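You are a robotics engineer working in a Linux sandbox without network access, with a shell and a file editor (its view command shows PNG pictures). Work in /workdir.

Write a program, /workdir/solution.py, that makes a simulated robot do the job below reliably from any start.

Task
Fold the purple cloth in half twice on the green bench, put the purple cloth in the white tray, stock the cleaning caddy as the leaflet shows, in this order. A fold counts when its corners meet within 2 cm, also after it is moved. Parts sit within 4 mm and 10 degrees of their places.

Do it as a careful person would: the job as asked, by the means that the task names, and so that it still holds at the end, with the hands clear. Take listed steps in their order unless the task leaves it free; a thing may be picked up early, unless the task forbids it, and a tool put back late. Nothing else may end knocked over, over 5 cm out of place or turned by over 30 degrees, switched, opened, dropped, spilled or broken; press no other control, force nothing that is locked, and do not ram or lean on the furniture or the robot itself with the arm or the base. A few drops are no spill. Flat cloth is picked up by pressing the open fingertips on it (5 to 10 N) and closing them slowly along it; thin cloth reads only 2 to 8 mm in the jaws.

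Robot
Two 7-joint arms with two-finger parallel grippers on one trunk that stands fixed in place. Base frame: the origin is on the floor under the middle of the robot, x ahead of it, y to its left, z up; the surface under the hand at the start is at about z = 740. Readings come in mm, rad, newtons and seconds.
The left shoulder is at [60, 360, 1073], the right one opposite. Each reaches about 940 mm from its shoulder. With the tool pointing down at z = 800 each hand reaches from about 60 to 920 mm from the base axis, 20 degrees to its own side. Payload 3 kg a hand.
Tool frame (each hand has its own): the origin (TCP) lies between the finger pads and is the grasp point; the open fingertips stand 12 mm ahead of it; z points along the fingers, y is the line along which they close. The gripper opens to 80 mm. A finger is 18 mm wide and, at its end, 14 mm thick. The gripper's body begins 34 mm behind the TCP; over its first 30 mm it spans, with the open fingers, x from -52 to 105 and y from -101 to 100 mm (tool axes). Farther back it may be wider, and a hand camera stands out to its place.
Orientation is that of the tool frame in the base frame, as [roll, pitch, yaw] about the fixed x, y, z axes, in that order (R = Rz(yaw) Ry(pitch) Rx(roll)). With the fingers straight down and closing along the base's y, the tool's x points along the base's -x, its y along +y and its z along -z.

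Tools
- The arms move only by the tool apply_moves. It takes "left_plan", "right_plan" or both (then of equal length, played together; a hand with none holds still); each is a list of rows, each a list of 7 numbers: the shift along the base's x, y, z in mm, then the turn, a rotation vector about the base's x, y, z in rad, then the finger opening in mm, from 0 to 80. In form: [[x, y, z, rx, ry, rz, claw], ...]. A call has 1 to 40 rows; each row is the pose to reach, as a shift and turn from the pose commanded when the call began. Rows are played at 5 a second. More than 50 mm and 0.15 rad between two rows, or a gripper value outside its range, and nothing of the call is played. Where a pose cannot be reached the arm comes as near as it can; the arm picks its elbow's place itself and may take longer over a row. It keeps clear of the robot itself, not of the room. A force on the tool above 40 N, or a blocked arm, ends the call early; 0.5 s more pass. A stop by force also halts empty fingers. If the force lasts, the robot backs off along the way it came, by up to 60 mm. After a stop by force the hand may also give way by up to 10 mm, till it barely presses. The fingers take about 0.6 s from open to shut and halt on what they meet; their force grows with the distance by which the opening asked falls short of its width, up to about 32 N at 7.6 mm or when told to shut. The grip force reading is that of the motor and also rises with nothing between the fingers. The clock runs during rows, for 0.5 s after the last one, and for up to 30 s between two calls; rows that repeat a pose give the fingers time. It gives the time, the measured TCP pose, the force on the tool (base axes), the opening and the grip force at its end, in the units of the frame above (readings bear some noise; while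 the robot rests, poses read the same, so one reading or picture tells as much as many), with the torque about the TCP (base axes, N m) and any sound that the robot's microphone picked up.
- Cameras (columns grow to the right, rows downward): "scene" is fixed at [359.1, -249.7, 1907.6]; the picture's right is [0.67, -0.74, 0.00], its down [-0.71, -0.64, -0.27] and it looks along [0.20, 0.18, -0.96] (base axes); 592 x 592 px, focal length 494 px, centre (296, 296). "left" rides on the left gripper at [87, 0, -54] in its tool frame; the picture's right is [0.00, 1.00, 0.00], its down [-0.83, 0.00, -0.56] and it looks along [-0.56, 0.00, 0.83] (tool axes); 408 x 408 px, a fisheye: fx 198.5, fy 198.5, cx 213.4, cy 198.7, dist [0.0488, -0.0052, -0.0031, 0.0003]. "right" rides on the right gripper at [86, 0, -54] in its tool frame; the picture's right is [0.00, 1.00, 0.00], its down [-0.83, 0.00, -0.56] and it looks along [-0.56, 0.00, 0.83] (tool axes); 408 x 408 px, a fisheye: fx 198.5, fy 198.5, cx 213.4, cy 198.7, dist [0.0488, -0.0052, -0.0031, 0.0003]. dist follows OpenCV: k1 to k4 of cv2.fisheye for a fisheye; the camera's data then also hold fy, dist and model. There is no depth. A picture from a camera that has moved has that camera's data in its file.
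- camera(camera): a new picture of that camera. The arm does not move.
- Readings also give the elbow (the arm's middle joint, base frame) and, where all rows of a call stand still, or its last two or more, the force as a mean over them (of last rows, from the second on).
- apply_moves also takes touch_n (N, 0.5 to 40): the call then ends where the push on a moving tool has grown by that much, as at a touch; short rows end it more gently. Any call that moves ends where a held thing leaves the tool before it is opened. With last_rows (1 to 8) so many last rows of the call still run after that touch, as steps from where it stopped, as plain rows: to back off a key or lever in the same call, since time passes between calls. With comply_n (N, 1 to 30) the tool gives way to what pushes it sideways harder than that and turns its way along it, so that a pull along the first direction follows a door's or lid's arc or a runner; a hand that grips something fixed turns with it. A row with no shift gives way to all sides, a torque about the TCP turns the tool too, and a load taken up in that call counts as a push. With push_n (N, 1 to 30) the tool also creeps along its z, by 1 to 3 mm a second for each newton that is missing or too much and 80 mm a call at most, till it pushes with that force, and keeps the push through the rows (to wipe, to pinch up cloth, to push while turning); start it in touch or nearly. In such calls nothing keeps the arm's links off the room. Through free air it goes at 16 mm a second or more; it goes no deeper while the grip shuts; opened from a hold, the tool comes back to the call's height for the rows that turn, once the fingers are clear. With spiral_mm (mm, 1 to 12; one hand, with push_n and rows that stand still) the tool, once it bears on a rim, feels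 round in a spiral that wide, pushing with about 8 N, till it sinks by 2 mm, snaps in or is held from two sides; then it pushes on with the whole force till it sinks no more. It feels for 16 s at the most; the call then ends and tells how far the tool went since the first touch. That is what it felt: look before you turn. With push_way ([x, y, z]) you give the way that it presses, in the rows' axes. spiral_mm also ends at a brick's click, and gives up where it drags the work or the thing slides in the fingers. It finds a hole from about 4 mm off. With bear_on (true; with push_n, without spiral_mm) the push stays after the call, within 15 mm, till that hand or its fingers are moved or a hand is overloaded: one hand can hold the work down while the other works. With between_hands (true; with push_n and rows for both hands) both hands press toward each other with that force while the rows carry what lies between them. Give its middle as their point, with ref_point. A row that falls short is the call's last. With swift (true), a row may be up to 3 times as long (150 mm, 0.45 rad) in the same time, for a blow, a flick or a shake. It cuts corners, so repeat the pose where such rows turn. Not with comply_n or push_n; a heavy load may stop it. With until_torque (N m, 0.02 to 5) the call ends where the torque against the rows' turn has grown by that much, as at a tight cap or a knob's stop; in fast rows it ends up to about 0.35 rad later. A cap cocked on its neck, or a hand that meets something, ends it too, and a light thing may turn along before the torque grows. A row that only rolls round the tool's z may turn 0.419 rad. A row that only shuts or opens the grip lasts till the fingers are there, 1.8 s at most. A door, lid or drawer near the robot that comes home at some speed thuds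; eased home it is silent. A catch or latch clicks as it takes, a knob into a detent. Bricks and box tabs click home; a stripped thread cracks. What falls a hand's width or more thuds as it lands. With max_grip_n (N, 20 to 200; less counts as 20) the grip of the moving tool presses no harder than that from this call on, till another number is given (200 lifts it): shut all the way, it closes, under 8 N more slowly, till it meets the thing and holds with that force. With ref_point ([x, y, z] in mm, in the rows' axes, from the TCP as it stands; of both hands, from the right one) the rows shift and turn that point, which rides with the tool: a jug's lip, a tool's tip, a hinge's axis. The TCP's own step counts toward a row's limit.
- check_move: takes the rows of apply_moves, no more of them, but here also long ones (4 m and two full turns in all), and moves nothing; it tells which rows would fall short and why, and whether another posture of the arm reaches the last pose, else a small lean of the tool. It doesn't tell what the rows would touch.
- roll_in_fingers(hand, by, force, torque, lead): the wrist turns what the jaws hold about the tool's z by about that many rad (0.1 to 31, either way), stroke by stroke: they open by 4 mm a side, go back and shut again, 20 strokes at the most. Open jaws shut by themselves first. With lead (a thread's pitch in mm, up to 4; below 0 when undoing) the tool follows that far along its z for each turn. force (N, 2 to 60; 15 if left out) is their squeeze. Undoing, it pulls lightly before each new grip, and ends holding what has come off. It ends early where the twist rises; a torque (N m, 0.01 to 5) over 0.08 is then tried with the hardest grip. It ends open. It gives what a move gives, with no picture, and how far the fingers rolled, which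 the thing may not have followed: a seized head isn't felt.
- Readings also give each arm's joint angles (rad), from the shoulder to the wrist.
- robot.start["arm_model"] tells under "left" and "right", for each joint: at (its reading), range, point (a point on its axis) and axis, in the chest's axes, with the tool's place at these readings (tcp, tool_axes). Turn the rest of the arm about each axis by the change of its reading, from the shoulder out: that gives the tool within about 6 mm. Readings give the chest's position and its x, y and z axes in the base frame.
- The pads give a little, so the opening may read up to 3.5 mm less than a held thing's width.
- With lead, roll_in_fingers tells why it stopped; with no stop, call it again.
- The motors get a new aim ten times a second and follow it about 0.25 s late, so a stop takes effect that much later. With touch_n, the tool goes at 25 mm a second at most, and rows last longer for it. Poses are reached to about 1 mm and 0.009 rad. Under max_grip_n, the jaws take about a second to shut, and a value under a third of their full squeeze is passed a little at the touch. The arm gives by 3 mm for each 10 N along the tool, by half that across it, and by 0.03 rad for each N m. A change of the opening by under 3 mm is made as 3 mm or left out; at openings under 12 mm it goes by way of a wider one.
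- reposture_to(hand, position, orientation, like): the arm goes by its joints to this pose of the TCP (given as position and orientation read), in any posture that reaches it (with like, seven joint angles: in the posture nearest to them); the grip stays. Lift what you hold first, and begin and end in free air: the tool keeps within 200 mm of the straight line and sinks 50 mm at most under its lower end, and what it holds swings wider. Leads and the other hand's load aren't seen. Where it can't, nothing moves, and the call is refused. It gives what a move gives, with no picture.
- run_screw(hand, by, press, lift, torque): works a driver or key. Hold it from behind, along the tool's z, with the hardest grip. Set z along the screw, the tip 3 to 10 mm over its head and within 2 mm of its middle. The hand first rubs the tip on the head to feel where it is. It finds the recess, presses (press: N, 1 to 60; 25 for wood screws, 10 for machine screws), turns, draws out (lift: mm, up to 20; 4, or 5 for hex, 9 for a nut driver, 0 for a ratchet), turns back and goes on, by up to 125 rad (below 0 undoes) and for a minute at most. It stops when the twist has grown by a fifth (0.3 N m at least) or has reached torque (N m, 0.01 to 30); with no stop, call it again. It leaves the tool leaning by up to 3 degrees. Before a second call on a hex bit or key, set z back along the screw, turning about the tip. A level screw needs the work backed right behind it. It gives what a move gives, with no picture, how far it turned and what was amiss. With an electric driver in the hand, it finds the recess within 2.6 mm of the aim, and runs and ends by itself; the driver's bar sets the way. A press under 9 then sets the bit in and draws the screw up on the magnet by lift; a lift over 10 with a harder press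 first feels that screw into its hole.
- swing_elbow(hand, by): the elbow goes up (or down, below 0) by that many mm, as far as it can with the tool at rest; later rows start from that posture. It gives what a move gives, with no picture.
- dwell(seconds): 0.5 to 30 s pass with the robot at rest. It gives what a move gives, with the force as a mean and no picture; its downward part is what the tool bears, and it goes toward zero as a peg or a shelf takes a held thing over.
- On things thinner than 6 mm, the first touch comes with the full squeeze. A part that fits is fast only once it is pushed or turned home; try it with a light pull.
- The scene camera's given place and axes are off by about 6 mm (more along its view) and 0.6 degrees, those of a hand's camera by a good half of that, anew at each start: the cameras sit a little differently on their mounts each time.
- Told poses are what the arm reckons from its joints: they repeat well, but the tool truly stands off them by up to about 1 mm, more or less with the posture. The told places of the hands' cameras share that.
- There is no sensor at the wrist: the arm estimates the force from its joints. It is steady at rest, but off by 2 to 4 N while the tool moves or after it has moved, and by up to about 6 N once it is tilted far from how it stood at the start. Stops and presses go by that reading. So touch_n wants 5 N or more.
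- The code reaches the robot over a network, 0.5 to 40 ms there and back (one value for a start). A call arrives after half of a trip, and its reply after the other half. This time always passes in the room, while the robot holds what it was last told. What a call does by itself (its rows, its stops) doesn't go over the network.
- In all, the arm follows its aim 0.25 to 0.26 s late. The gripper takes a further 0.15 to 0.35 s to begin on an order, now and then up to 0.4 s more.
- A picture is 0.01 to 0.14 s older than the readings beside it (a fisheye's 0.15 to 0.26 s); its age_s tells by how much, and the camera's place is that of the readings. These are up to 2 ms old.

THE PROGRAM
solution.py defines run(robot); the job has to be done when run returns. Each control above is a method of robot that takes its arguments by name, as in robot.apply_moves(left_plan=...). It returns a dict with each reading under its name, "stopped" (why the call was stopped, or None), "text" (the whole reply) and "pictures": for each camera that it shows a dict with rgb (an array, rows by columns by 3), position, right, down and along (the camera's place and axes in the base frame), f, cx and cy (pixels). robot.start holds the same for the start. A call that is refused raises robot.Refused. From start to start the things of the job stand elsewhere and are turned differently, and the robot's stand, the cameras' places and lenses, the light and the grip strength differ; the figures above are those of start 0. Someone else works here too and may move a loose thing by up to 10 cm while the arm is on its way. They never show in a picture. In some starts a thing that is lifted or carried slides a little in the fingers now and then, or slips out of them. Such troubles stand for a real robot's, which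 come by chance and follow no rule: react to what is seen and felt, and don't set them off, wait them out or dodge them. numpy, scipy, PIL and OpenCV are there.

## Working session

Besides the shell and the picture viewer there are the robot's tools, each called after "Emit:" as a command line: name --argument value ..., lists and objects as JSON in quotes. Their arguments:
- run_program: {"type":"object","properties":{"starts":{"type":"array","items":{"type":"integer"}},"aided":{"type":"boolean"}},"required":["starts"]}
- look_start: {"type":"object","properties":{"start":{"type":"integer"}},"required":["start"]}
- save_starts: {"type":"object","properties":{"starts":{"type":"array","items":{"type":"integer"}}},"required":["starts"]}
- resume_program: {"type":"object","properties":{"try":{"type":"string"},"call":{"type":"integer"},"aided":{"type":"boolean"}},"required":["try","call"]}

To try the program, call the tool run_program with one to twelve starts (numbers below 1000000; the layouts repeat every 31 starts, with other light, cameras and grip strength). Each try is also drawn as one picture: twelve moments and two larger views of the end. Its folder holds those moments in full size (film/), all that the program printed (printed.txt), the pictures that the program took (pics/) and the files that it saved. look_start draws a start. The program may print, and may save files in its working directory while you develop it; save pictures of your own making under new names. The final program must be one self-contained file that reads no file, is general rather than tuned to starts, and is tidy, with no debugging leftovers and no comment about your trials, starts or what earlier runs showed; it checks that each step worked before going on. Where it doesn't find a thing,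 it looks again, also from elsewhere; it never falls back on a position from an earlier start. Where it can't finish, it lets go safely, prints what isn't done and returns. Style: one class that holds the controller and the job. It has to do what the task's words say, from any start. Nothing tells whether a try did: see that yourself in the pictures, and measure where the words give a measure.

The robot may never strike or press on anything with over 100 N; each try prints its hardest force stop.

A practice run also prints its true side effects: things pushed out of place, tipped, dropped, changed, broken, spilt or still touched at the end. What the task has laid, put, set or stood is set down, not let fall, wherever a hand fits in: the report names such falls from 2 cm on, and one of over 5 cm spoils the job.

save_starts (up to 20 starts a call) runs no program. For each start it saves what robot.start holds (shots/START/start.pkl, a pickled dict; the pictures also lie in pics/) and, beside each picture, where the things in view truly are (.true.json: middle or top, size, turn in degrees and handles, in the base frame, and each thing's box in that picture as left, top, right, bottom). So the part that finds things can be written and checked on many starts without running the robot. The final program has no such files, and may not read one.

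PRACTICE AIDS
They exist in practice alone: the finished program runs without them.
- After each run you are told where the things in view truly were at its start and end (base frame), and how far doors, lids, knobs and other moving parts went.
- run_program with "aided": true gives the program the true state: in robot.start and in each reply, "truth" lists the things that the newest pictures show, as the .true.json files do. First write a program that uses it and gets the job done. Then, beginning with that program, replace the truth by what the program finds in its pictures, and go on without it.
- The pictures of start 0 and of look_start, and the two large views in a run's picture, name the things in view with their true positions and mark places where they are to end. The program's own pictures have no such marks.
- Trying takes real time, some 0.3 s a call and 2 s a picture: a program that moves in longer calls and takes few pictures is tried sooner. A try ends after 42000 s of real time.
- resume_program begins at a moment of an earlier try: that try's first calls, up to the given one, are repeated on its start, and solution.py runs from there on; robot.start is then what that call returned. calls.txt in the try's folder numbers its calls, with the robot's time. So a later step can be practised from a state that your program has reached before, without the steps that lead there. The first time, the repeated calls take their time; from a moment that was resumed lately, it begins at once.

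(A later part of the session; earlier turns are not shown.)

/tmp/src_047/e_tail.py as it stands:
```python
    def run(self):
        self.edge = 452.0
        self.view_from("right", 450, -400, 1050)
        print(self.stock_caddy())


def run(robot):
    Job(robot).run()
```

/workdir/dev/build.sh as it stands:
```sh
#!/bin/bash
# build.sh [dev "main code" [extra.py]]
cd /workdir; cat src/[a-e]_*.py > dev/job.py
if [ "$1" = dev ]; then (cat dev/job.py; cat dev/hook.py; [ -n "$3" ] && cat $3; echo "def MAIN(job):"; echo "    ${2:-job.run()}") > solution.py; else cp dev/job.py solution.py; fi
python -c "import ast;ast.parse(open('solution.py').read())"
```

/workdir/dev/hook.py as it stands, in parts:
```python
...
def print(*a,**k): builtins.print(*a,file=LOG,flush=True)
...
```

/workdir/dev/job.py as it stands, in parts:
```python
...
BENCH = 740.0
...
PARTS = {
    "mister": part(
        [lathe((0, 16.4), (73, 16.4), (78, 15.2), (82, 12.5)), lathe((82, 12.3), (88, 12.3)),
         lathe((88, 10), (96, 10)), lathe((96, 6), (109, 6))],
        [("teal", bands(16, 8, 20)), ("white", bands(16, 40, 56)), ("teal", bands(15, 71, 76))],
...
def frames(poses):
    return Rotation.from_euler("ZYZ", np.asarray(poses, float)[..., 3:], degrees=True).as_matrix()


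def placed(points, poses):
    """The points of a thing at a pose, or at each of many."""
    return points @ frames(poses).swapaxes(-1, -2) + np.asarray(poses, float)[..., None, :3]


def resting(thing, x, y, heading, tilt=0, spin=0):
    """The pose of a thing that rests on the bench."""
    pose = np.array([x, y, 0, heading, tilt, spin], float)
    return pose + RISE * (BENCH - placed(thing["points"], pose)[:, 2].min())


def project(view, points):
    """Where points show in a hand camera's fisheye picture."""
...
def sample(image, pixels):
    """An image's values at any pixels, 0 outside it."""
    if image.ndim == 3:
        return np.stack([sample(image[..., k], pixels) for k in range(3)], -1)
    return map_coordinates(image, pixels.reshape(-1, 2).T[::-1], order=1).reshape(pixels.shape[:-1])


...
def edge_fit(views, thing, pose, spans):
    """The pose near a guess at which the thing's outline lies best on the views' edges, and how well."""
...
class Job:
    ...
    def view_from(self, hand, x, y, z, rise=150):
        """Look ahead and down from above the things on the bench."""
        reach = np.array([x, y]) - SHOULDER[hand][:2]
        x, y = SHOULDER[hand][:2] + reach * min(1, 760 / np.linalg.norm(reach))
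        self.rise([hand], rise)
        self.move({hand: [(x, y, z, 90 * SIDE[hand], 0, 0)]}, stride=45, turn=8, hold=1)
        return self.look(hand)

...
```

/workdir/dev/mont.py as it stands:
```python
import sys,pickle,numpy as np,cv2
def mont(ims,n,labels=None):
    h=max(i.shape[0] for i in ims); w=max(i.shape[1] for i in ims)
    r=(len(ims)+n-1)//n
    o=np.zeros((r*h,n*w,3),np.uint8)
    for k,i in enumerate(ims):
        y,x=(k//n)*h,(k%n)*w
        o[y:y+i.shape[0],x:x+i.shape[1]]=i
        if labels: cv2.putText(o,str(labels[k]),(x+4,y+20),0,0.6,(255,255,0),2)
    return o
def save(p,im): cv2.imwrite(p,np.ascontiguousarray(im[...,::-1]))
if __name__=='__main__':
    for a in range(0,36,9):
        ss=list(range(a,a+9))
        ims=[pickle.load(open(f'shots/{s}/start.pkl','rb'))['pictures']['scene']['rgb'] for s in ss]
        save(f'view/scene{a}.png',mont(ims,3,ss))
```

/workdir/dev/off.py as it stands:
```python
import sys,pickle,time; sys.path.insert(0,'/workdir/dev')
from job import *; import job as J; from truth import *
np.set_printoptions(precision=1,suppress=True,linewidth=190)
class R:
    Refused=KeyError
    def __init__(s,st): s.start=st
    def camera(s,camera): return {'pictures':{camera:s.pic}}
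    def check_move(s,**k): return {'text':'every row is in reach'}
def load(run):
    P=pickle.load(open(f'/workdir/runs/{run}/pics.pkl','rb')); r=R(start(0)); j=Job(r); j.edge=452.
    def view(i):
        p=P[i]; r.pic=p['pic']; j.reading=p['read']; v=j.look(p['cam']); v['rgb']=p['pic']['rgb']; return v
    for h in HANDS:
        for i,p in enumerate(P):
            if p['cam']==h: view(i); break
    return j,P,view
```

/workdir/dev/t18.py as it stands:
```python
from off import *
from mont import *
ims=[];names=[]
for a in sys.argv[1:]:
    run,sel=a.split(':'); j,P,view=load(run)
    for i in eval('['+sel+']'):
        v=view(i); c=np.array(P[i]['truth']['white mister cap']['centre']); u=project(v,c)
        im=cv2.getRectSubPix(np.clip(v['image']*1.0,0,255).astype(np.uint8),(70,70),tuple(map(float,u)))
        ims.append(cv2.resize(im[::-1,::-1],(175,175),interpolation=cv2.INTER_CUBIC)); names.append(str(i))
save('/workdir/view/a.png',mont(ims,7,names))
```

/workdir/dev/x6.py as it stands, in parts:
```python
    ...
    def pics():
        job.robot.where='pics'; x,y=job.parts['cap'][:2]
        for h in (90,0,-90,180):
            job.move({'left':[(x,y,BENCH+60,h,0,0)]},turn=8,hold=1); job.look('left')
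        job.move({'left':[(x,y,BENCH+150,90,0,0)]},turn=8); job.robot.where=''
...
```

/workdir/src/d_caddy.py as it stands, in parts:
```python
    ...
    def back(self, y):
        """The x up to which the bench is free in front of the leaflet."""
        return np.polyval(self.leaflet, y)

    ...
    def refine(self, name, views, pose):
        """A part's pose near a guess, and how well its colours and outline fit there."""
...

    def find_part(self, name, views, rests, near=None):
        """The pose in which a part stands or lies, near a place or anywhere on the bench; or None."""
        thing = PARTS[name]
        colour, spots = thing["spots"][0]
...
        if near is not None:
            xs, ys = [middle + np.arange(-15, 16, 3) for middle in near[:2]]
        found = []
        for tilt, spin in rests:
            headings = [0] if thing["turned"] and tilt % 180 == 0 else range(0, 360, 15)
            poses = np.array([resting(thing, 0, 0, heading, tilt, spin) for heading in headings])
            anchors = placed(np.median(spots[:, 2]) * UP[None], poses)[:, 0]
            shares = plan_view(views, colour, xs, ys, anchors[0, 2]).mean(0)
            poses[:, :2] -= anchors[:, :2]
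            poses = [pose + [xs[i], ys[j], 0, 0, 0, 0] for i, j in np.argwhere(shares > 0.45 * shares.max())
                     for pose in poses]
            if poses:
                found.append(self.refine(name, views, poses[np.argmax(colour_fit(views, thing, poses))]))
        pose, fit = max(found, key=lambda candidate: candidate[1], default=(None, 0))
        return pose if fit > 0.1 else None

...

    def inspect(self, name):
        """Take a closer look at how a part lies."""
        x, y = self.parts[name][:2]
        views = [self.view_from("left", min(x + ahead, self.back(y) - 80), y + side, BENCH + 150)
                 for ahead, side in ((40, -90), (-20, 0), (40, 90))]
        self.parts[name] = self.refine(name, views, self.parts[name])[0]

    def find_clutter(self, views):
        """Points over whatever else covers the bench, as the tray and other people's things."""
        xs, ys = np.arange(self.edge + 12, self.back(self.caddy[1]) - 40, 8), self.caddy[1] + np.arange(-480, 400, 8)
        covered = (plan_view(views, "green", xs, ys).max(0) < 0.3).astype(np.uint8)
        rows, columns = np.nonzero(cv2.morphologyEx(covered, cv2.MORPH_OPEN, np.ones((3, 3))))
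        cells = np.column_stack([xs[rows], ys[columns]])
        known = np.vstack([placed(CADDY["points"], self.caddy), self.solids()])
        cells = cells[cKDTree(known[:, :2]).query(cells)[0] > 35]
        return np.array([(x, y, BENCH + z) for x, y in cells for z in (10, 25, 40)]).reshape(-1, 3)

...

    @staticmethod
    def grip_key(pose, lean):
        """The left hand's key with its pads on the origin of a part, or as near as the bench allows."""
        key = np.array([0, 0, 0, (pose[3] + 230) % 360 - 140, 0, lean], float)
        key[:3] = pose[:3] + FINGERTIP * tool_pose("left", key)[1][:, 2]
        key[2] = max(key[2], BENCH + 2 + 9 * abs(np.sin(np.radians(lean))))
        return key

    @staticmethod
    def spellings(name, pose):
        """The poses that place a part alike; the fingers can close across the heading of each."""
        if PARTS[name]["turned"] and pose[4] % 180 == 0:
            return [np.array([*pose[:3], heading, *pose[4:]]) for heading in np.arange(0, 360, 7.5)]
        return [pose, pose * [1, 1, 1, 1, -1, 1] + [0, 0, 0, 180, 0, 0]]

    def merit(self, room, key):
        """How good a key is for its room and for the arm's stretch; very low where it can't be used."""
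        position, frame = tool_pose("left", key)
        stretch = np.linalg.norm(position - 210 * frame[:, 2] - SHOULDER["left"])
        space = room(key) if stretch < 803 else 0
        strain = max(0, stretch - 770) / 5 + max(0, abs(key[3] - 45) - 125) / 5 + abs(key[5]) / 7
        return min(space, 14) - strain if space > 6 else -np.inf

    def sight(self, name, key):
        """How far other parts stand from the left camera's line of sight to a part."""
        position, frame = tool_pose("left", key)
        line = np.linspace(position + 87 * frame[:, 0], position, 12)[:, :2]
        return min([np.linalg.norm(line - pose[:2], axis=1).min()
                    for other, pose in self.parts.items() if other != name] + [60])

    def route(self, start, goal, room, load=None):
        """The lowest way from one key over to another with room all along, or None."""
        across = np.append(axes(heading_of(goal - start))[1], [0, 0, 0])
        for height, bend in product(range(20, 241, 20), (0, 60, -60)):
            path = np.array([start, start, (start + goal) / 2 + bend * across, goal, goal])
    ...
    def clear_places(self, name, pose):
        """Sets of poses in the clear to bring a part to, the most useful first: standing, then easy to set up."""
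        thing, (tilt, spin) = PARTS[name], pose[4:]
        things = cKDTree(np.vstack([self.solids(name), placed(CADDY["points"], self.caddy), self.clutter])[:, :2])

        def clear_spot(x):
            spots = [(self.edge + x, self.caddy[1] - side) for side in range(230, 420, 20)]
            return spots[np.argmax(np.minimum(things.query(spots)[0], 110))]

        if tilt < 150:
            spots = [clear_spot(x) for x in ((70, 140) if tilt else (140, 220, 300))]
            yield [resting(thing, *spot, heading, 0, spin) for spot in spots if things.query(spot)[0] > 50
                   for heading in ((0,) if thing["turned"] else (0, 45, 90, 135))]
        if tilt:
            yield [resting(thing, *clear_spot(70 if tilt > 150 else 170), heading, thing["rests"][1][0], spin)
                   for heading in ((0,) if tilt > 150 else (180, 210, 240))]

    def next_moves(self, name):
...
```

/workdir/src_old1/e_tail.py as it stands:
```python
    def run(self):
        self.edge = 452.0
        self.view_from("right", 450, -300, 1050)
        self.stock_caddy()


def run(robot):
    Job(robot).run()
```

```bash
cd /workdir && grep -vE "check|mount|TOUCH|^END|^ +[~^]|File" runs/054_start11/log.txt | sed -E 's/ +/ /g' | cut -c1-200; python - <<'E'
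import pickle
P=pickle.load(open('/workdir/runs/054_start11/pics.pkl','rb')); print(' '.join(f"{i}:{p['where'][:4]}" for i,p in enumerate(P)))
E
```

```text
#12 t461 survey caddy err [-1.5 -0.6 0.8] back 907/908.0 clutter 2244 stocked 1 | WRONG cap [0. 0. 0.] err [-0.4 6.3 0. ] true ([543, 7, 753], 90.0, 90)
true ([543, 7, 753], 90.0, 90) [539. 7. 753. 180. 90. 0.]
#14 t461 plan_transfer cap take [532.1 7. 747.2 90. 0. 35. ] put [546.4 6.4 746.8 90. 0. -32. ] carry z [772, 772, 779, 786, 786] | true ([543, 7, 753], 90.0, 90)
#24 t478 take cap [-2.1 0. 2.9] | true ([544, 6, 753], 88.0, 89) jaws 24.6 79.4
#29 t488 transfer cap None | true ([546, 6, 757], 163.0, 156)
goal [ 540. 6.4 753.4 360. -157. 0. ]
true ([546, 6, 757], 163.0, 156) [546. 6. 749. 360. 180. 0.]
#38 t495 inspect cap None | true ([546, 6, 757], 163.0, 156)
#58 t524 survey caddy err [-1. 0.2 0.8] back 907/908.0 clutter 2217 stocked 1 | WRONG cap [0. 0. 0.] err [-9.1 -1. -4. ] true ([546, 6, 757], 163.0, 156)
0:surv 1:surv 2:surv 3:surv 4:surv 5: 6:take 7: 8:insp 9:insp 10:insp 11:pics 12:pics 13:pics 14:pics 15:surv 16:surv 17:surv 18:surv 19:surv
```

```bash
cd /workdir/dev && python t18.py 054_start11:8,9,10,11,12,13,14,15,16,17,18,19; python - <<'E'
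import pickle
P=pickle.load(open('/workdir/runs/054_start11/pics.pkl','rb'))
for i in (5,7,11,15,19): print(i,'white mister cap' in P[i]['fresh'],P[i]['truth']['white mister cap'])
E
```

```text
5 True {'name': 'white mister cap', 'centre': [543.0, 7.0, 753.0], 'size': [26.0, 26.0, 26.0], 'yaw': 90.0, 'tilt': 90, 'foot_top_z': [737.0, 769.0]}
7 False {'name': 'white mister cap', 'centre': [546.0, 6.0, 757.0], 'size': [26.0, 26.0, 26.0], 'yaw': 163.0, 'tilt': 156, 'foot_top_z': [738.0, 775.0]}
11 False {'name': 'white mister cap', 'centre': [546.0, 6.0, 757.0], 'size': [26.0, 26.0, 26.0], 'yaw': 163.0, 'tilt': 156, 'foot_top_z': [738.0, 775.0]}
15 False {'name': 'white mister cap', 'centre': [546.0, 6.0, 757.0], 'size': [26.0, 26.0, 26.0], 'yaw': 163.0, 'tilt': 156, 'foot_top_z': [738.0, 775.0]}
19 False {'name': 'white mister cap', 'centre': [546.0, 6.0, 757.0], 'size': [26.0, 26.0, 26.0], 'yaw': 163.0, 'tilt': 156, 'foot_top_z': [738.0, 775.0]}
```

View /workdir/view/a.png

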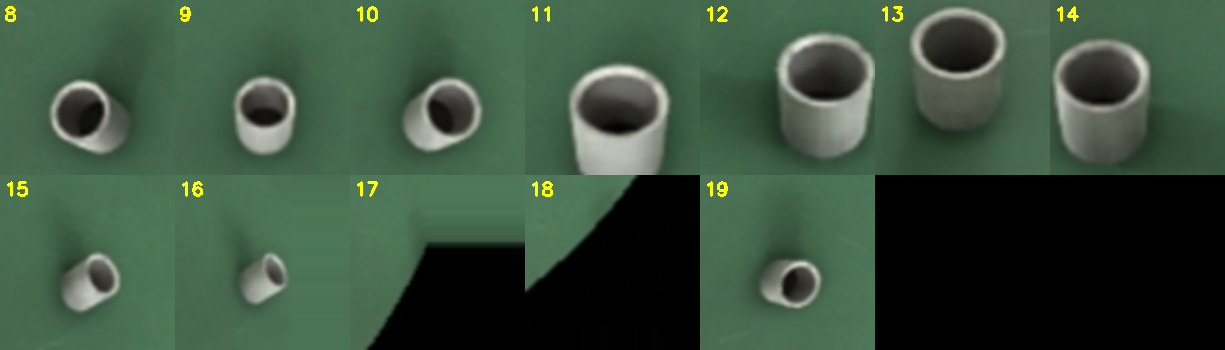

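```bash
cd /workdir && python - <<'E'
def sub(s,a,b,new):
    i=s.index(a); k=s.index(b,i) if b else len(s)
    return s[:i]+new+s[k:]
s=open('src/d_caddy.py').read()
s=sub(s,'    def inspect','    def find_clutter','''    @staticmethod
    def find_cap_pose(views, near):
        """Whether the cap stands or lies, by its outline, and which end is its mouth, which shows dark."""
        cap = PARTS["cap"]
        middle = cap["points"].mean(0)

        def about(centre, heading, tilt):
            pose = np.array([*centre, heading, tilt, 0], float)
            return np.append(2 * pose[:3] - placed(middle[None], pose)[0], pose[3:])

        fits = []
        for heading, tilt in [(0, 0)] + [(heading, 90) for heading in range(0, 180, 20)]:
            pose = about((*placed(middle[None], near)[0, :2], BENCH + 13), heading, tilt)
            for span in (7, 2):
                pose, fit = edge_fit(views, cap, pose, (span, span, 0, span * tilt / 90, 0, 0))
            fits.append((fit, pose))
        pose, bright = max(fits, key=lambda candidate: candidate[0])[1], 0
        centre, axis = placed(middle[None], pose)[0], frames(pose)[:, 2]
        for view in views:
            facing = axis @ (view["position"] - centre) / np.linalg.norm(view["position"] - centre)
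            end, *body = sample(view["image"], project(view, [centre + 13 * np.sign(facing) * axis,
                                                              *placed(cap["points"], pose)])).mean(1)
            bright += facing * abs(facing) * (end / np.percentile(body, 90) - 0.7)
        if DEBUG: print([round(f, 2) for f, _ in fits], bright)
        return pose if bright > 0 else about(centre, pose[3] + 180, 180 - pose[4])

    def inspect(self, name):
        """Take a closer look at how a part lies."""
        pose = self.parts[name]
        views = [self.view_from("left", min(pose[0] + ahead, self.back(pose[1]) - 80), pose[1] + side, BENCH + 150)
                 for ahead, side in ((70, -110), (-30, 0), (70, 110))]
        self.parts[name] = self.find_cap_pose(views, pose) if name == "cap" else self.refine(name, views, pose)[0]

''')
s=s.replace('''        if tilt < 150:
            spots = [clear_spot(x) for x in ((70, 140) if tilt else (140, 220, 300))]
''','''        if name == "cap" and tilt:  # So near the bench the hand can't turn by 90; let go early, the cap tips on.
            yield [resting(thing, *clear_spot(x), heading, tilt - 67) for x in (90, 170) for heading in range(0, 360, 30)]
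        else:
            spots = [clear_spot(x) for x in ((70, 140) if tilt else (140, 220, 300))]
''')
s=s.replace('''            yield [resting(thing, *clear_spot(70 if tilt > 150 else 170), heading, thing["rests"][1][0], spin)
                   for heading in ((0,) if tilt > 150 else (180, 210, 240))]
''','''            yield [resting(thing, *clear_spot(170), heading, tilt if tilt == 180 else thing["rests"][1][0], spin)
                   for heading in (180, 210, 240)]
''')
s=sub(s,'    def find_part(','        found = []','''    def find_part(self, name, views, rests):
        """The pose in which a part stands or lies on the bench, or None."""
        thing = PARTS[name]
        colour, spots = thing["spots"][0]
        xs, ys = np.arange(self.edge, self.back(self.caddy[1]) + 20, 5), self.caddy[1] + np.arange(-520, 420, 5)
''')
open('src/d_caddy.py','w').write(s)
E
bash dev/build.sh; cd dev; python - <<'E'
from off import *
J.DEBUG=1
for run,idx,near in (('053_start11',[12,13,14],(543,15)),('053_start11',[26,27,28],(543,7)),('054_start11',[8,9,10],(537,5)),('038_start5',[11,12,13],(680,203)),('038_start2',[32,33,34],(857,247))):
    j,P,view=load(run); V=[view(i) for i in idx]; t=time.time()
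    print(run,j.find_cap_pose(V,resting(PARTS['cap'],*near,0)),round(time.time()-t,1))
print(PARTS['cap']['points'].mean(0))
E
```

```text
[np.float32(0.56), np.float32(0.81), np.float32(0.79), np.float32(0.51), np.float32(0.52), np.float32(0.53), np.float32(0.5), np.float32(0.5), np.float32(0.55), np.float32(0.8)] -0.05970558675543213
053_start11 [539.4   7.7 753.  180.6  90.    0. ] 1.4
[np.float32(0.76), np.float32(0.52), np.float32(0.51), np.float32(0.48), np.float32(0.47), np.float32(0.48), np.float32(0.48), np.float32(0.48), np.float32(0.5), np.float32(0.52)] 0.6399198115085191
053_start11 [540.6   7.3 755.6   0.    0.    0. ] 1.3
[np.float32(0.79), np.float32(0.56), np.float32(0.56), np.float32(0.53), np.float32(0.55), np.float32(0.55), np.float32(0.54), np.float32(0.53), np.float32(0.55), np.float32(0.56)] -1.0288634452888585
054_start11 [534.    4.7 750.4 180.  180.    0. ] 1.4
[np.float32(0.69), np.float32(0.43), np.float32(0.43), np.float32(0.43), np.float32(0.43), np.float32(0.49), np.float32(0.49), np.float32(0.48), np.float32(0.43), np.float32(0.42)] 0.6797044882188545
038_start5 [680.6 202.2 755.6   0.    0.    0. ] 1.4
[np.float32(0.62), np.float32(0.53), np.float32(0.52), np.float32(0.52), np.float32(0.51), np.float32(0.48), np.float32(0.5), np.float32(0.53), np.float32(0.52), np.float32(0.51)] 0.5177842192765377
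038_start2 [857.5 245.1 755.6   0.    0.    0. ] 1.4
[-0.  -0.  -2.6]
```

```bash
cd /workdir && wc -l src/*.py && cat src/a_head.py
```

```text
  288 src/a_head.py
  160 src/b_core.py
  198 src/c_cloth.py
  416 src/d_caddy.py
   15 src/e_tail.py
 1077 total
"""Fold the purple cloth twice, lay it in the white tray, then stock the cleaning caddy.

Lengths are in mm and angles in degrees. A hand's "key" is (x, y, z, heading, pitch, lean):
the place of its fingertips, the direction of the line along which they close, how far the
fingers point along that line, and how far they point toward their camera's side.
A thing's "pose" is (x, y, z, heading, tilt, spin): its own z axis is tilted toward the
heading, and the thing is spun about that axis.
"""

from itertools import product

import cv2
import numpy as np
from scipy.ndimage import map_coordinates
from scipy.spatial import cKDTree
from scipy.spatial.transform import Rotation

BENCH = 740.0
HANDS = ("left", "right")
SIDE = {"left": 1, "right": -1}
UP = np.array([0.0, 0.0, 1.0])
RISE = np.array([0.0, 0.0, 1.0, 0.0, 0.0, 0.0])
FINGERTIP = 12.0
SHOULDER = {hand: np.array([60.0, 360.0 * SIDE[hand], 1073.0]) for hand in HANDS}
BENCH_GREEN = np.array([72.0, 108.0, 80.0], np.float32)

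# The cloth's side; how far its hem juts over the bench's edge to be gripped, and how far from its corners.
CLOTH, OVERHANG, INSET = 356.0, 20.0, 22.0

# Joint angles near which an arm looks down, and near which it can pitch its fingers to a hem.
UPRIGHT = {"left": (0.0, 0.1, 0.0, 2.0, 0.0, 1.0, 0.0), "right": (0.4, 0.1, 0.0, 2.2, 0.0, 1.0, 0.4)}
AT_HEM = {"left": (-0.6, 0.95, 1.4, 2.2, -1.15, 0.9, -0.2), "right": (0.6, 0.1, 0.0, 2.5, -0.4, 0.8, -0.7)}

# Hue, half its range and least saturation, in a picture balanced on the bench's green.
HUES = {"green": (133, 27, 0.17), "teal": (180, 16, 0.3), "blue": (220, 17, 0.42),
        "red": (2, 12, 0.5), "orange": (26, 10, 0.55), "yellow": (46, 11, 0.52)}


def lathe(*profile, y=0.0):
    """Points round a convex turned body, from its (height, radius) pairs."""
    heights, radii = np.array(profile, float).T
    levels = np.union1d(heights, np.arange(heights[0], heights[-1], 5))
    turn = np.linspace(0, 2 * np.pi, 32, endpoint=False)
    return np.array([[r * np.cos(a), y + r * np.sin(a), z]
                     for z, r in zip(levels, np.interp(levels, heights, radii)) for a in turn])


def block(xs, ys, zs, pitch=6):
    """Points all through a box."""
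    spans = [np.linspace(a, b, int(np.ceil(abs(b - a) / pitch)) + 1) for a, b in (xs, ys, zs)]
    return np.stack(np.meshgrid(*spans), -1).reshape(-1, 3)


def bands(radius, *heights):
    """Points on the side of a turned body that faces along x."""
    return np.array([[radius * np.cos(a), radius * np.sin(a), z] for z in heights for a in (-0.8, 0, 0.8)])


def part(shape, spots, crown, grip, width, socket, rests, turned=True):
    """A part of the caddy, with its origin moved from its foot up to where it is gripped.

    shape: its convex pieces. spots: points that show its colours, the most telling first.
    crown: such points that show when it is stocked. socket: its place along the caddy and
    its foot's height there. rests: its tilts and spins on a level top.
    """
    shape = [piece - UP * grip for piece in shape]
    *spots, crown = [(colour, points - UP * grip) for colour, points in (*spots, crown)]
    return dict(shape=shape, points=np.vstack(shape), spots=spots, crown=crown, grip=grip, width=width,
                socket=socket, rests=[(0, 0), *rests], turned=turned)


def square(half, z):
    """Points along the sides of a level square, without its corners."""
    return np.array([(*point, z) for a in np.linspace(-0.8, 0.8, 7) * half for b in (-half, half)
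                     for point in ((a, b), (b, a))])


TRAY = dict(shape=[np.vstack([square(125, 30), square(121, 0)])], turned=False,
            spots=[("white", square(112, 28)), ("green", square(140, 28))])

CADDY_FLOOR = 8.0
CADDY_SHAPE = [block((-34, 34), (-114, 114), (0, 6)), lathe((6, 22), (34, 22.5), y=86.3),
               lathe((6, 18), (34, 18), y=33.2), lathe((6, 13), (34, 13), y=-12.5),
               lathe((6, 16), (34, 16), y=-52.3), block((-31, 31), (-105, -83.8), (6, 32))]
CADDY = dict(
    shape=CADDY_SHAPE, points=np.vstack(CADDY_SHAPE), turned=False,
    spots=[("dark", block((-28, -28), (-105, 105), (6, 6), 20)), ("dark", block((28, 28), (-105, 105), (6, 6), 20)),
           ("green", np.vstack([block((-44, -44), (-105, 105), (0, 0), 30),
                                block((-25, 25), (-135, 135), (0, 0), 300)]))])

# The parts in the order of the leaflet.
PARTS = {
    "mister": part(
        [lathe((0, 16.4), (73, 16.4), (78, 15.2), (82, 12.5)), lathe((82, 12.3), (88, 12.3)),
         lathe((88, 10), (96, 10)), lathe((96, 6), (109, 6))],
        [("teal", bands(16, 8, 20)), ("white", bands(16, 40, 56)), ("teal", bands(15, 71, 76))],
        ("teal", bands(15, 71, 76)), grip=77, width=33, socket=(86.3, CADDY_FLOOR), rests=[(90, 0)]),
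    "cap": part(
        [lathe((0, 13), (26, 13))],
        [("white", np.vstack([bands(8, 9, 17), lathe((21, 6))[::8]])), ("coloured", bands(22, 0)),
         *[("coloured", block((0, 0), (y, y), (8, 18), 10)) for y in (-21, 21)]],
        ("white", lathe((26, 11.5))), grip=17, width=26, socket=(86.3, CADDY_FLOOR + 88), rests=[(90, 0), (180, 0)]),
    "blower": part(
        [lathe((0, 12.9), (26, 12.9)), lathe((82, 4.6), (117, 2.2)),
         lathe((24, 12), (35, 19.6), (44, 22.4), (52, 22.9), (62, 21), (72, 16.2), (81, 9.3))],
        [("red", np.vstack([bands(20, 42, 52, 62), bands(-9, 72), block((0, 0), (-19, 19), (48, 58), 40)])),
         ("red", bands(9, 5, 14))],
        ("red", bands(20, 52, 62)), grip=97, width=8, socket=(33.2, CADDY_FLOOR), rests=[(79, 0), (108, 0)]),
    "brush": part(
        [lathe((0, 7.7), (62, 7.7)), lathe((62, 6.6), (76, 6.6)),
         lathe((76, 7.2), (93, 9.8), (100, 8.7), (104, 5))],
        [("yellow", bands(6.5, 6, 20, 36, 52)), ("dark", bands(6, 86, 97))],
        ("yellow", bands(6.5, 54, 59)), grip=72, width=15, socket=(-12.5, CADDY_FLOOR), rests=[(89, 0)]),
    "swab tube": part(
        [lathe((0, 10.7), (70, 10.7)), lathe((70, 11.4), (81, 11.4), (82, 10.4))],
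        [("blue", bands(10, 5, 14, 23)), ("white", bands(10, 38, 52, 76))],
        ("white", lathe((82, 8))), grip=66, width=23, socket=(-52.3, CADDY_FLOOR), rests=[(90, 0)]),
    "squeegee": part(
        [block((-6, 6), (-26, 26), (0, 52)), block((-2, 2), (-24, 24), (52, 62))],
        [("orange", block((-4, 4), (-22, 22), (4, 40), 15))],
        ("orange", block((0, 0), (-20, 20), (42, 42))), grip=46, width=52, socket=(-94.4, CADDY_FLOOR),
        rests=[(90, 0), (90, 90)], turned=False),
}

# The gripper in its tool frame: body, camera, stalk, plug, wrist and forearm; then a finger.
GRIPPER = np.vstack([block((-22, 22), (-101, 101), (-35, -43), 8), block((-22, 22), (-101, 101), (-55, -105), 15),
                     block((76, 113), (-17, 17), (-47, -85), 9), block((25, 80), (-6, 6), (-68, -100), 9),
                     block((-53, -27), (-19, 19), (-44, -86), 9), block((-46, 46), (-46, 46), (-105, -190), 19),
                     block((-90, 90), (-90, 90), (-200, -300), 30)])
FINGER = np.vstack([block((-10, 10), (0, 14), (12, -8), 5), block((-11, 11), (8, 27), (-14, -35), 7)])


def axes(heading):
    """The level unit vectors along a heading and to its left."""
    c, s = np.cos(np.radians(heading)), np.sin(np.radians(heading))
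    return np.array([c, s, 0.0]), np.array([-s, c, 0.0])


def heading_of(vector):
    return np.degrees(np.arctan2(vector[1], vector[0]))


def tool_pose(hand, key):
    """The TCP and the tool's axes for a key."""
    side = SIDE[hand]
    turn = Rotation.from_euler("ZYX", [key[3], -key[4], side * key[5]], degrees=True).as_matrix()
    frame = turn @ np.array([[0, side, 0], [side, 0, 0], [0, 0, -1.0]])
    return np.array(key[:3], float) - FINGERTIP * frame[:, 2], frame


def frames(poses):
    return Rotation.from_euler("ZYZ", np.asarray(poses, float)[..., 3:], degrees=True).as_matrix()


def placed(points, poses):
    """The points of a thing at a pose, or at each of many."""
    return points @ frames(poses).swapaxes(-1, -2) + np.asarray(poses, float)[..., None, :3]


def resting(thing, x, y, heading, tilt=0, spin=0):
    """The pose of a thing that rests on the bench."""
    pose = np.array([x, y, 0, heading, tilt, spin], float)
    return pose + RISE * (BENCH - placed(thing["points"], pose)[:, 2].min())


def project(view, points):
    """Where points show in a hand camera's fisheye picture."""
    rays = np.asarray(points, float) - view["position"]
    x, y, z = rays @ view["right"], rays @ view["down"], rays @ view["along"]
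    radius = np.hypot(x, y) + 1e-9
    angle = np.minimum(np.arctan2(radius, z), 1.6)
    scale = angle * np.polyval([*view["dist"][::-1], 1], angle * angle) / radius
    return np.stack([view["cx"] + view["f"] * scale * x, view["cy"] + view["fy"] * scale * y], -1)


def sample(image, pixels):
    """An image's values at any pixels, 0 outside it."""
    if image.ndim == 3:
        return np.stack([sample(image[..., k], pixels) for k in range(3)], -1)
    return map_coordinates(image, pixels.reshape(-1, 2).T[::-1], order=1).reshape(pixels.shape[:-1])


def colour_maps(rgb):
    """The picture balanced on the bench's green, and how well each pixel fits each colour."""
    def ramp(value, middle, width):
        return np.clip((value - middle) / width + 0.5, 0, 1)

    image = cv2.GaussianBlur(rgb.astype(np.float32), (0, 0), 0.6)
    hue, saturation, value = cv2.split(cv2.cvtColor(image, cv2.COLOR_RGB2HSV))
    bench = (hue > 100) & (hue < 175) & (saturation > 0.22) & (value > 25)
    if bench.sum() > 500:
        image = image * BENCH_GREEN / np.median(image[bench], axis=0)
    hue, saturation, value = cv2.split(cv2.cvtColor(image, cv2.COLOR_RGB2HSV))
    maps = {name: ramp(half, np.abs((hue - middle + 180) % 360 - 180), 6) * ramp(saturation, least, 0.1)
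            * ramp(value, 18, 10) for name, (middle, half, least) in HUES.items()}
    red, green, blue = cv2.split(image)
    maps["purple"] = ramp(np.minimum(blue - green, 2 * (red - green)) / (red + green + blue + 30), 0.045, 0.05)
    maps["white"] = ramp(0.19, saturation, 0.08) * ramp(value, 70, 20)
    maps["coloured"] = 1 - maps["white"]
    maps["dark"] = ramp(0.2, saturation * value / (value + 15), 0.08) * ramp(90, value, 20) * ramp(value, 6, 4)
    return dict(maps, image=image)


def plan_view(views, colour, xs, ys, z=BENCH):
    """How much of a colour each view shows on a level grid: rows by x, columns by y."""
    grid = np.stack(np.meshgrid(xs, ys, [z], indexing="ij"), -1)[:, :, 0]
    return np.array([sample(view[colour], project(view, grid)) for view in views])


def search(score, centre, spans, count=300, rounds=8):
    """The best-scoring values, and their score, in a box round a centre that narrows in each round."""
    centre, spans = np.array(centre, float), np.array(spans, float)
    scatter = np.random.default_rng(0).uniform(-1, 1, (rounds, count, len(spans)))
    scatter[:, 0] = 0
    for offsets in scatter:
        trials = centre + offsets * spans
        values = score(trials)
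        centre, spans = trials[np.argmax(values)], spans * 0.58
    return centre, values.max()


def outline_of(view, points):
    return cv2.convexHull(project(view, points).astype(np.float32), returnPoints=False)[:, 0]


def silhouette(view, shape, pose):
    """Points of a shape on its outline in a picture, and the outline's outward normals."""
    rings = []
    for piece in shape:
        hull = piece[outline_of(view, placed(piece, pose))]
        points = np.array([a + (b - a) * (k + 0.5) / n for a, b in zip(hull, np.roll(hull, -1, 0))
                           for n in [max(1, int(np.linalg.norm(b - a) / 3))] for k in range(n)])
        rings.append((points, project(view, placed(points, pose)).astype(np.float32)))
    kept = []
    for points, pixels in rings:
        tangents = np.roll(pixels, -1, 0) - np.roll(pixels, 1, 0)
        normals = tangents[:, ::-1] * [1, -1] / (np.linalg.norm(tangents, axis=1)[:, None] + 1e-9)
        kept += [(point, normal) for point, normal, pixel in zip(points, normals, pixels + normals)
                 if all(cv2.pointPolygonTest(other, tuple(pixel), False) < 0
                        for _, other in rings if other is not pixels)]
    return [np.array(column) for column in zip(*kept)]


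def colour_fit(views, thing, poses):
    """For each pose, how well the views show the thing's colours there, from 0 to 1."""
    poses, total = np.array(poses, float, ndmin=2), 0
    for view in views:
        if thing["turned"]:
            poses[:, 5] = 0
            poses[:, 5] = heading_of(np.einsum("nij,ni->jn", frames(poses), view["position"] - poses[:, :3]))
        total = total + np.prod([sample(view[colour], project(view, placed(spots, poses))).mean(1)
                                 for colour, spots in thing["spots"]], axis=0)
    return total / len(views)


def edge_fit(views, thing, pose, spans):
    """The pose near a guess at which the thing's outline lies best on the views' edges, and how well."""
    outlines = [silhouette(view, thing["shape"], pose) for view in views]

    def score(poses):
        total = 0
        for view, (points, normals) in zip(views, outlines):
            pixels = project(view, placed(points, poses))
            step = sample(view["image"], pixels + normals) - sample(view["image"], pixels - normals)
            contrast = np.linalg.norm(step, axis=-1)
            total = total + (contrast / (contrast + 30)).mean(1)
        return total / len(views)

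    return search(score, pose, spans)


def hem_fit(views, hem):
    """The end of a cloth that lies flat, near a guess: x and y of its middle, heading into the cloth, width."""
    outline = np.array([(0, a, 1, 0) for a in np.linspace(-0.48, 0.48, 16)]
                       + [(b, a, 0, -2 * a) for a in (-0.5, 0.5) for b in np.linspace(4, 60, 8)])
    margins = np.array([1, 2.5, 5, 9, 15])[:, None, None, None]

    def score(hems):
        along, across = [np.array(vectors)[:, None] for vectors in zip(*map(axes, hems[:, 2]))]
        middles = np.column_stack([hems[:, :2], np.full(len(hems), BENCH + 1)])[:, None]
        points = middles + outline[:, :1] * along + outline[:, 1:2] * hems[:, 3, None, None] * across
        inward = margins * (outline[:, 2:3] * along + outline[:, 3:] * across)
        return sum(sign * sample(view["purple"], project(view, points + sign * inward)).mean((0, 2))
                   for view in views for sign in (1, -1))

    return search(score, hem, (25, 25, 7, 14), 200, 10)
```

```bash
cd /workdir && cat src/b_core.py src/e_tail.py
```

```text
class Job:
    """The controller of both arms, and the job that they do."""

    def __init__(self, robot):
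        self.robot = robot
        self.reading = robot.start
        self.key = {hand: np.array([*self.fingertips(hand), 90.0 * SIDE[hand], 0, 0]) for hand in HANDS}
        self.gap = {hand: 80.0 for hand in HANDS}
        self.mount, self.aim = {}, dict.fromkeys(HANDS, np.eye(3))
        self.edge = self.leaflet = self.tray = self.caddy = self.clutter = None
        self.parts, self.stocked, self.clicked = {}, set(), False

    # Motion

    def measured(self, hand):
        turn = Rotation.from_euler("xyz", self.reading[f"{hand}_orientation"]).as_matrix()
        return np.array(self.reading[f"{hand}_position"], float), turn

    def fingertips(self, hand):
        position, frame = self.measured(hand)
        return position + FINGERTIP * frame[:, 2]

    def jaws(self, hand):
        return self.reading[f"{hand}_finger_gap"]

    def row(self, hand, key):
        (position, frame), (now, facing) = tool_pose(hand, key), self.measured(hand)
        turn = Rotation.from_matrix(frame @ facing.T).as_rotvec()
        return [float(value) for value in (*(position - now), *turn, self.gap[hand])]

    @staticmethod
    def steps(paths, stride, turn):
        """Keys in even steps along paths of equal length, indexed by step and path."""
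        keys = np.array(paths, float).swapaxes(0, 1)
        steps = []
        for a, b in zip(keys, keys[1:]):
            count = max(np.linalg.norm((b - a)[:, :3], axis=1).max() / stride,
                        np.abs(b - a)[:, 3:].sum(1).max() / turn)
            steps += list(np.linspace(a, b, int(np.ceil(count - 0.01)) + 1)[1:])
        return np.array(steps or keys[-1:])

    def move(self, paths, stride=35.0, turn=6.5, hold=0, may_stop=False, **options):
        """Play the hands' paths of keys together. Tells whether they ran to their end."""
        steps = self.steps([[self.key[hand], *path] for hand, path in paths.items()], stride, turn)
        steps = np.concatenate([steps] + [steps[-1:]] * hold)
        for first in range(0, len(steps), 40):
            batch = dict(zip(paths, steps[first:first + 40].swapaxes(0, 1)))
            plans = {f"{hand}_plan": [self.row(hand, key) for key in keys] for hand, keys in batch.items()}
            self.reading = self.robot.apply_moves(**plans, **options)
            text = self.reading["text"]
            self.clicked |= "snap" in text
            trouble = self.reading["stopped"] or ("out of reach" in text and "a pose was out of reach")
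            for hand, keys in batch.items():
                misses = [np.linalg.norm(np.multiply(self.row(hand, key)[:6], [1, 1, 1, 100, 100, 100]))
                          for key in keys]
                self.key[hand] = np.array([*self.fingertips(hand), *keys[np.argmin(misses) if trouble else -1, 3:]])
            if trouble and not may_stop:
                raise RuntimeError(f"a move ended early: {trouble}")
            if trouble:
                return False
        return True

    def shift(self, hands, shift, **options):
        return self.move({hand: [self.key[hand] + [*shift, 0, 0, 0]] for hand in hands}, **options)

    @staticmethod
    def ends(bar, span):
        """The hands' keys at the ends of a level bar: x, y, z, heading, both pitches and both leans."""
        return {hand: (*(bar[:3] + SIDE[hand] * span / 2 * axes(bar[3])[1]), bar[3], bar[4 + i], bar[6 + i])
                for i, hand in enumerate(HANDS)}

    def sweep(self, bars, span, **options):
        """Move both hands as one, from bar to bar."""
        keys = [self.ends(bar, span) for bar in (bars[0], *self.steps([bars], options.get("stride", 20), 8)[:, 0])]
        return self.move({hand: [pair[hand] for pair in keys] for hand in HANDS}, **options)

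    def rise(self, hands, height, **options):
        """Bring the fingertips straight up, unless they are that high above the bench already."""
        if min(self.key[hand][2] for hand in hands) < BENCH + height - 2:
            self.move({hand: [self.key[hand] + RISE * max(0, BENCH + height - self.key[hand][2])]
                       for hand in hands}, **{"stride": 20, **options})

    def settle(self, hand, key):
        """Go to a key and take out what the arm misses it by."""
        for _ in range(2):
            if np.abs(key - self.key[hand]).max() > 0.4:
                self.move({hand: [key]}, stride=15, hold=1)

    def set_jaws(self, hands, gap, **options):
        for hand in hands:
            self.gap[hand] = float(np.clip(gap, 0, 80))
        self.shift(hands, (0, 0, 0), hold=2, may_stop=True, **options)

    def let_go(self):
        """Lower what the hands still hold till it rests, open them and lift them clear."""
        holding = [hand for hand in HANDS if self.gap[hand] == 0 and self.jaws(hand) > 0.8]
        if holding:
            drop = min(self.key[hand][2] for hand in holding) - BENCH - 20
            self.shift(holding, -UP * max(drop, 0), stride=10, touch_n=6, may_stop=True)
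            self.set_jaws(holding, max(map(self.jaws, holding)) + 25)
        self.rise(HANDS, 150, may_stop=True)

    def in_reach(self, hand, path):
        rows = [self.row(hand, key) for key in self.steps([[self.key[hand], *path]], 150, 45)[:, 0]]
        try:
            return "every row is in reach" in self.robot.check_move(**{f"{hand}_plan": rows})["text"]
        except self.robot.Refused:
            return False

    def reposture(self, hand, key, like):
        position, frame = tool_pose(hand, key)
        orientation = Rotation.from_matrix(frame).as_euler("xyz")
        self.reading = self.robot.reposture_to(hand=hand, position=position.tolist(),
                                               orientation=orientation.tolist(), like=list(like))
        self.key[hand] = np.array([*self.fingertips(hand), *key[3:]])
        if self.reading["stopped"]:
            raise RuntimeError(f"a change of posture ended early: {self.reading['stopped']}")

    # Cameras

    def look(self, hand):
        """A new picture from a hand's camera, with its place corrected and its colour maps."""
        picture = self.robot.camera(camera=hand)["pictures"][hand]
        view = {name: np.array(picture[name], float)
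                for name in ("position", "right", "down", "along", "f", "fy", "cx", "cy", "dist")}
        view.update(colour_maps(picture["rgb"]))
        if hand not in self.mount:
            self.mount[hand] = self.mount_error(hand, view)
        tcp, frame = self.measured(hand)
        turn = frame @ self.aim[hand] @ frame.T
        view.update({name: turn @ view[name] for name in ("right", "down", "along")})
        return dict(view, position=tcp + turn @ (view["position"] + frame @ self.mount[hand] - tcp))

    def mount_error(self, hand, view):
        """How far a camera sits off its told place, from the edges of the open finger pads."""
        lines = [((49.2, -3), (49.2, 8), (1, 0)), ((40.5, 9.9), (47.5, 9.9), (0, 1)),
                 ((47, -7), (41, -12.5), (0.68, -0.73))]
        points = np.array([[9, side * y, z] for side in (1, -1) for a, b, _ in lines
                           for y, z in np.linspace(a, b, 7)])
        normals = np.array([[0, side * y, z] for side in (1, -1) for *_, (y, z) in lines for _ in range(7)])
        frame = self.measured(hand)[1]
        tcp = view["position"] - frame @ [86.5, 0, -53.7]

        def score(errors, grey, width):
            outer, inner = [sample(grey, project(view, tcp + (points + s * normals - errors[:, None]) @ frame.T))
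                            for s in (width, -width)]
            return (outer - inner).mean(1)

        grey = view["image"].mean(2)
        rough, _ = search(lambda errors: score(errors, np.log(grey + 15), 2.0), (0, 0, 0), (13, 9, 13), 7000, 1)
        return search(lambda errors: score(errors, grey, 0.7), rough, (2.5, 2.5, 2.5))[0]

    def view_from(self, hand, x, y, z, rise=150):
        """Look ahead and down from above the things on the bench."""
        reach = np.array([x, y]) - SHOULDER[hand][:2]
        x, y = SHOULDER[hand][:2] + reach * min(1, 760 / np.linalg.norm(reach))
        self.rise([hand], rise)
        self.move({hand: [(x, y, z, 90 * SIDE[hand], 0, 0)]}, stride=45, turn=8, hold=1)
        return self.look(hand)

    def run(self):
        steps = {"folding the cloth and putting it in the tray": self.put_cloth_away,
                 "stocking the caddy": self.stock_caddy}
        for number, step in enumerate(steps.values()):
            try:
                step()
            except (RuntimeError, self.robot.Refused) as trouble:
                self.let_go()
                print(f"Not done: {' and '.join(list(steps)[number:])}, as {trouble}.")
                return
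        print("The folded cloth lies in the tray and the caddy is stocked.")


def run(robot):
    Job(robot).run()
```

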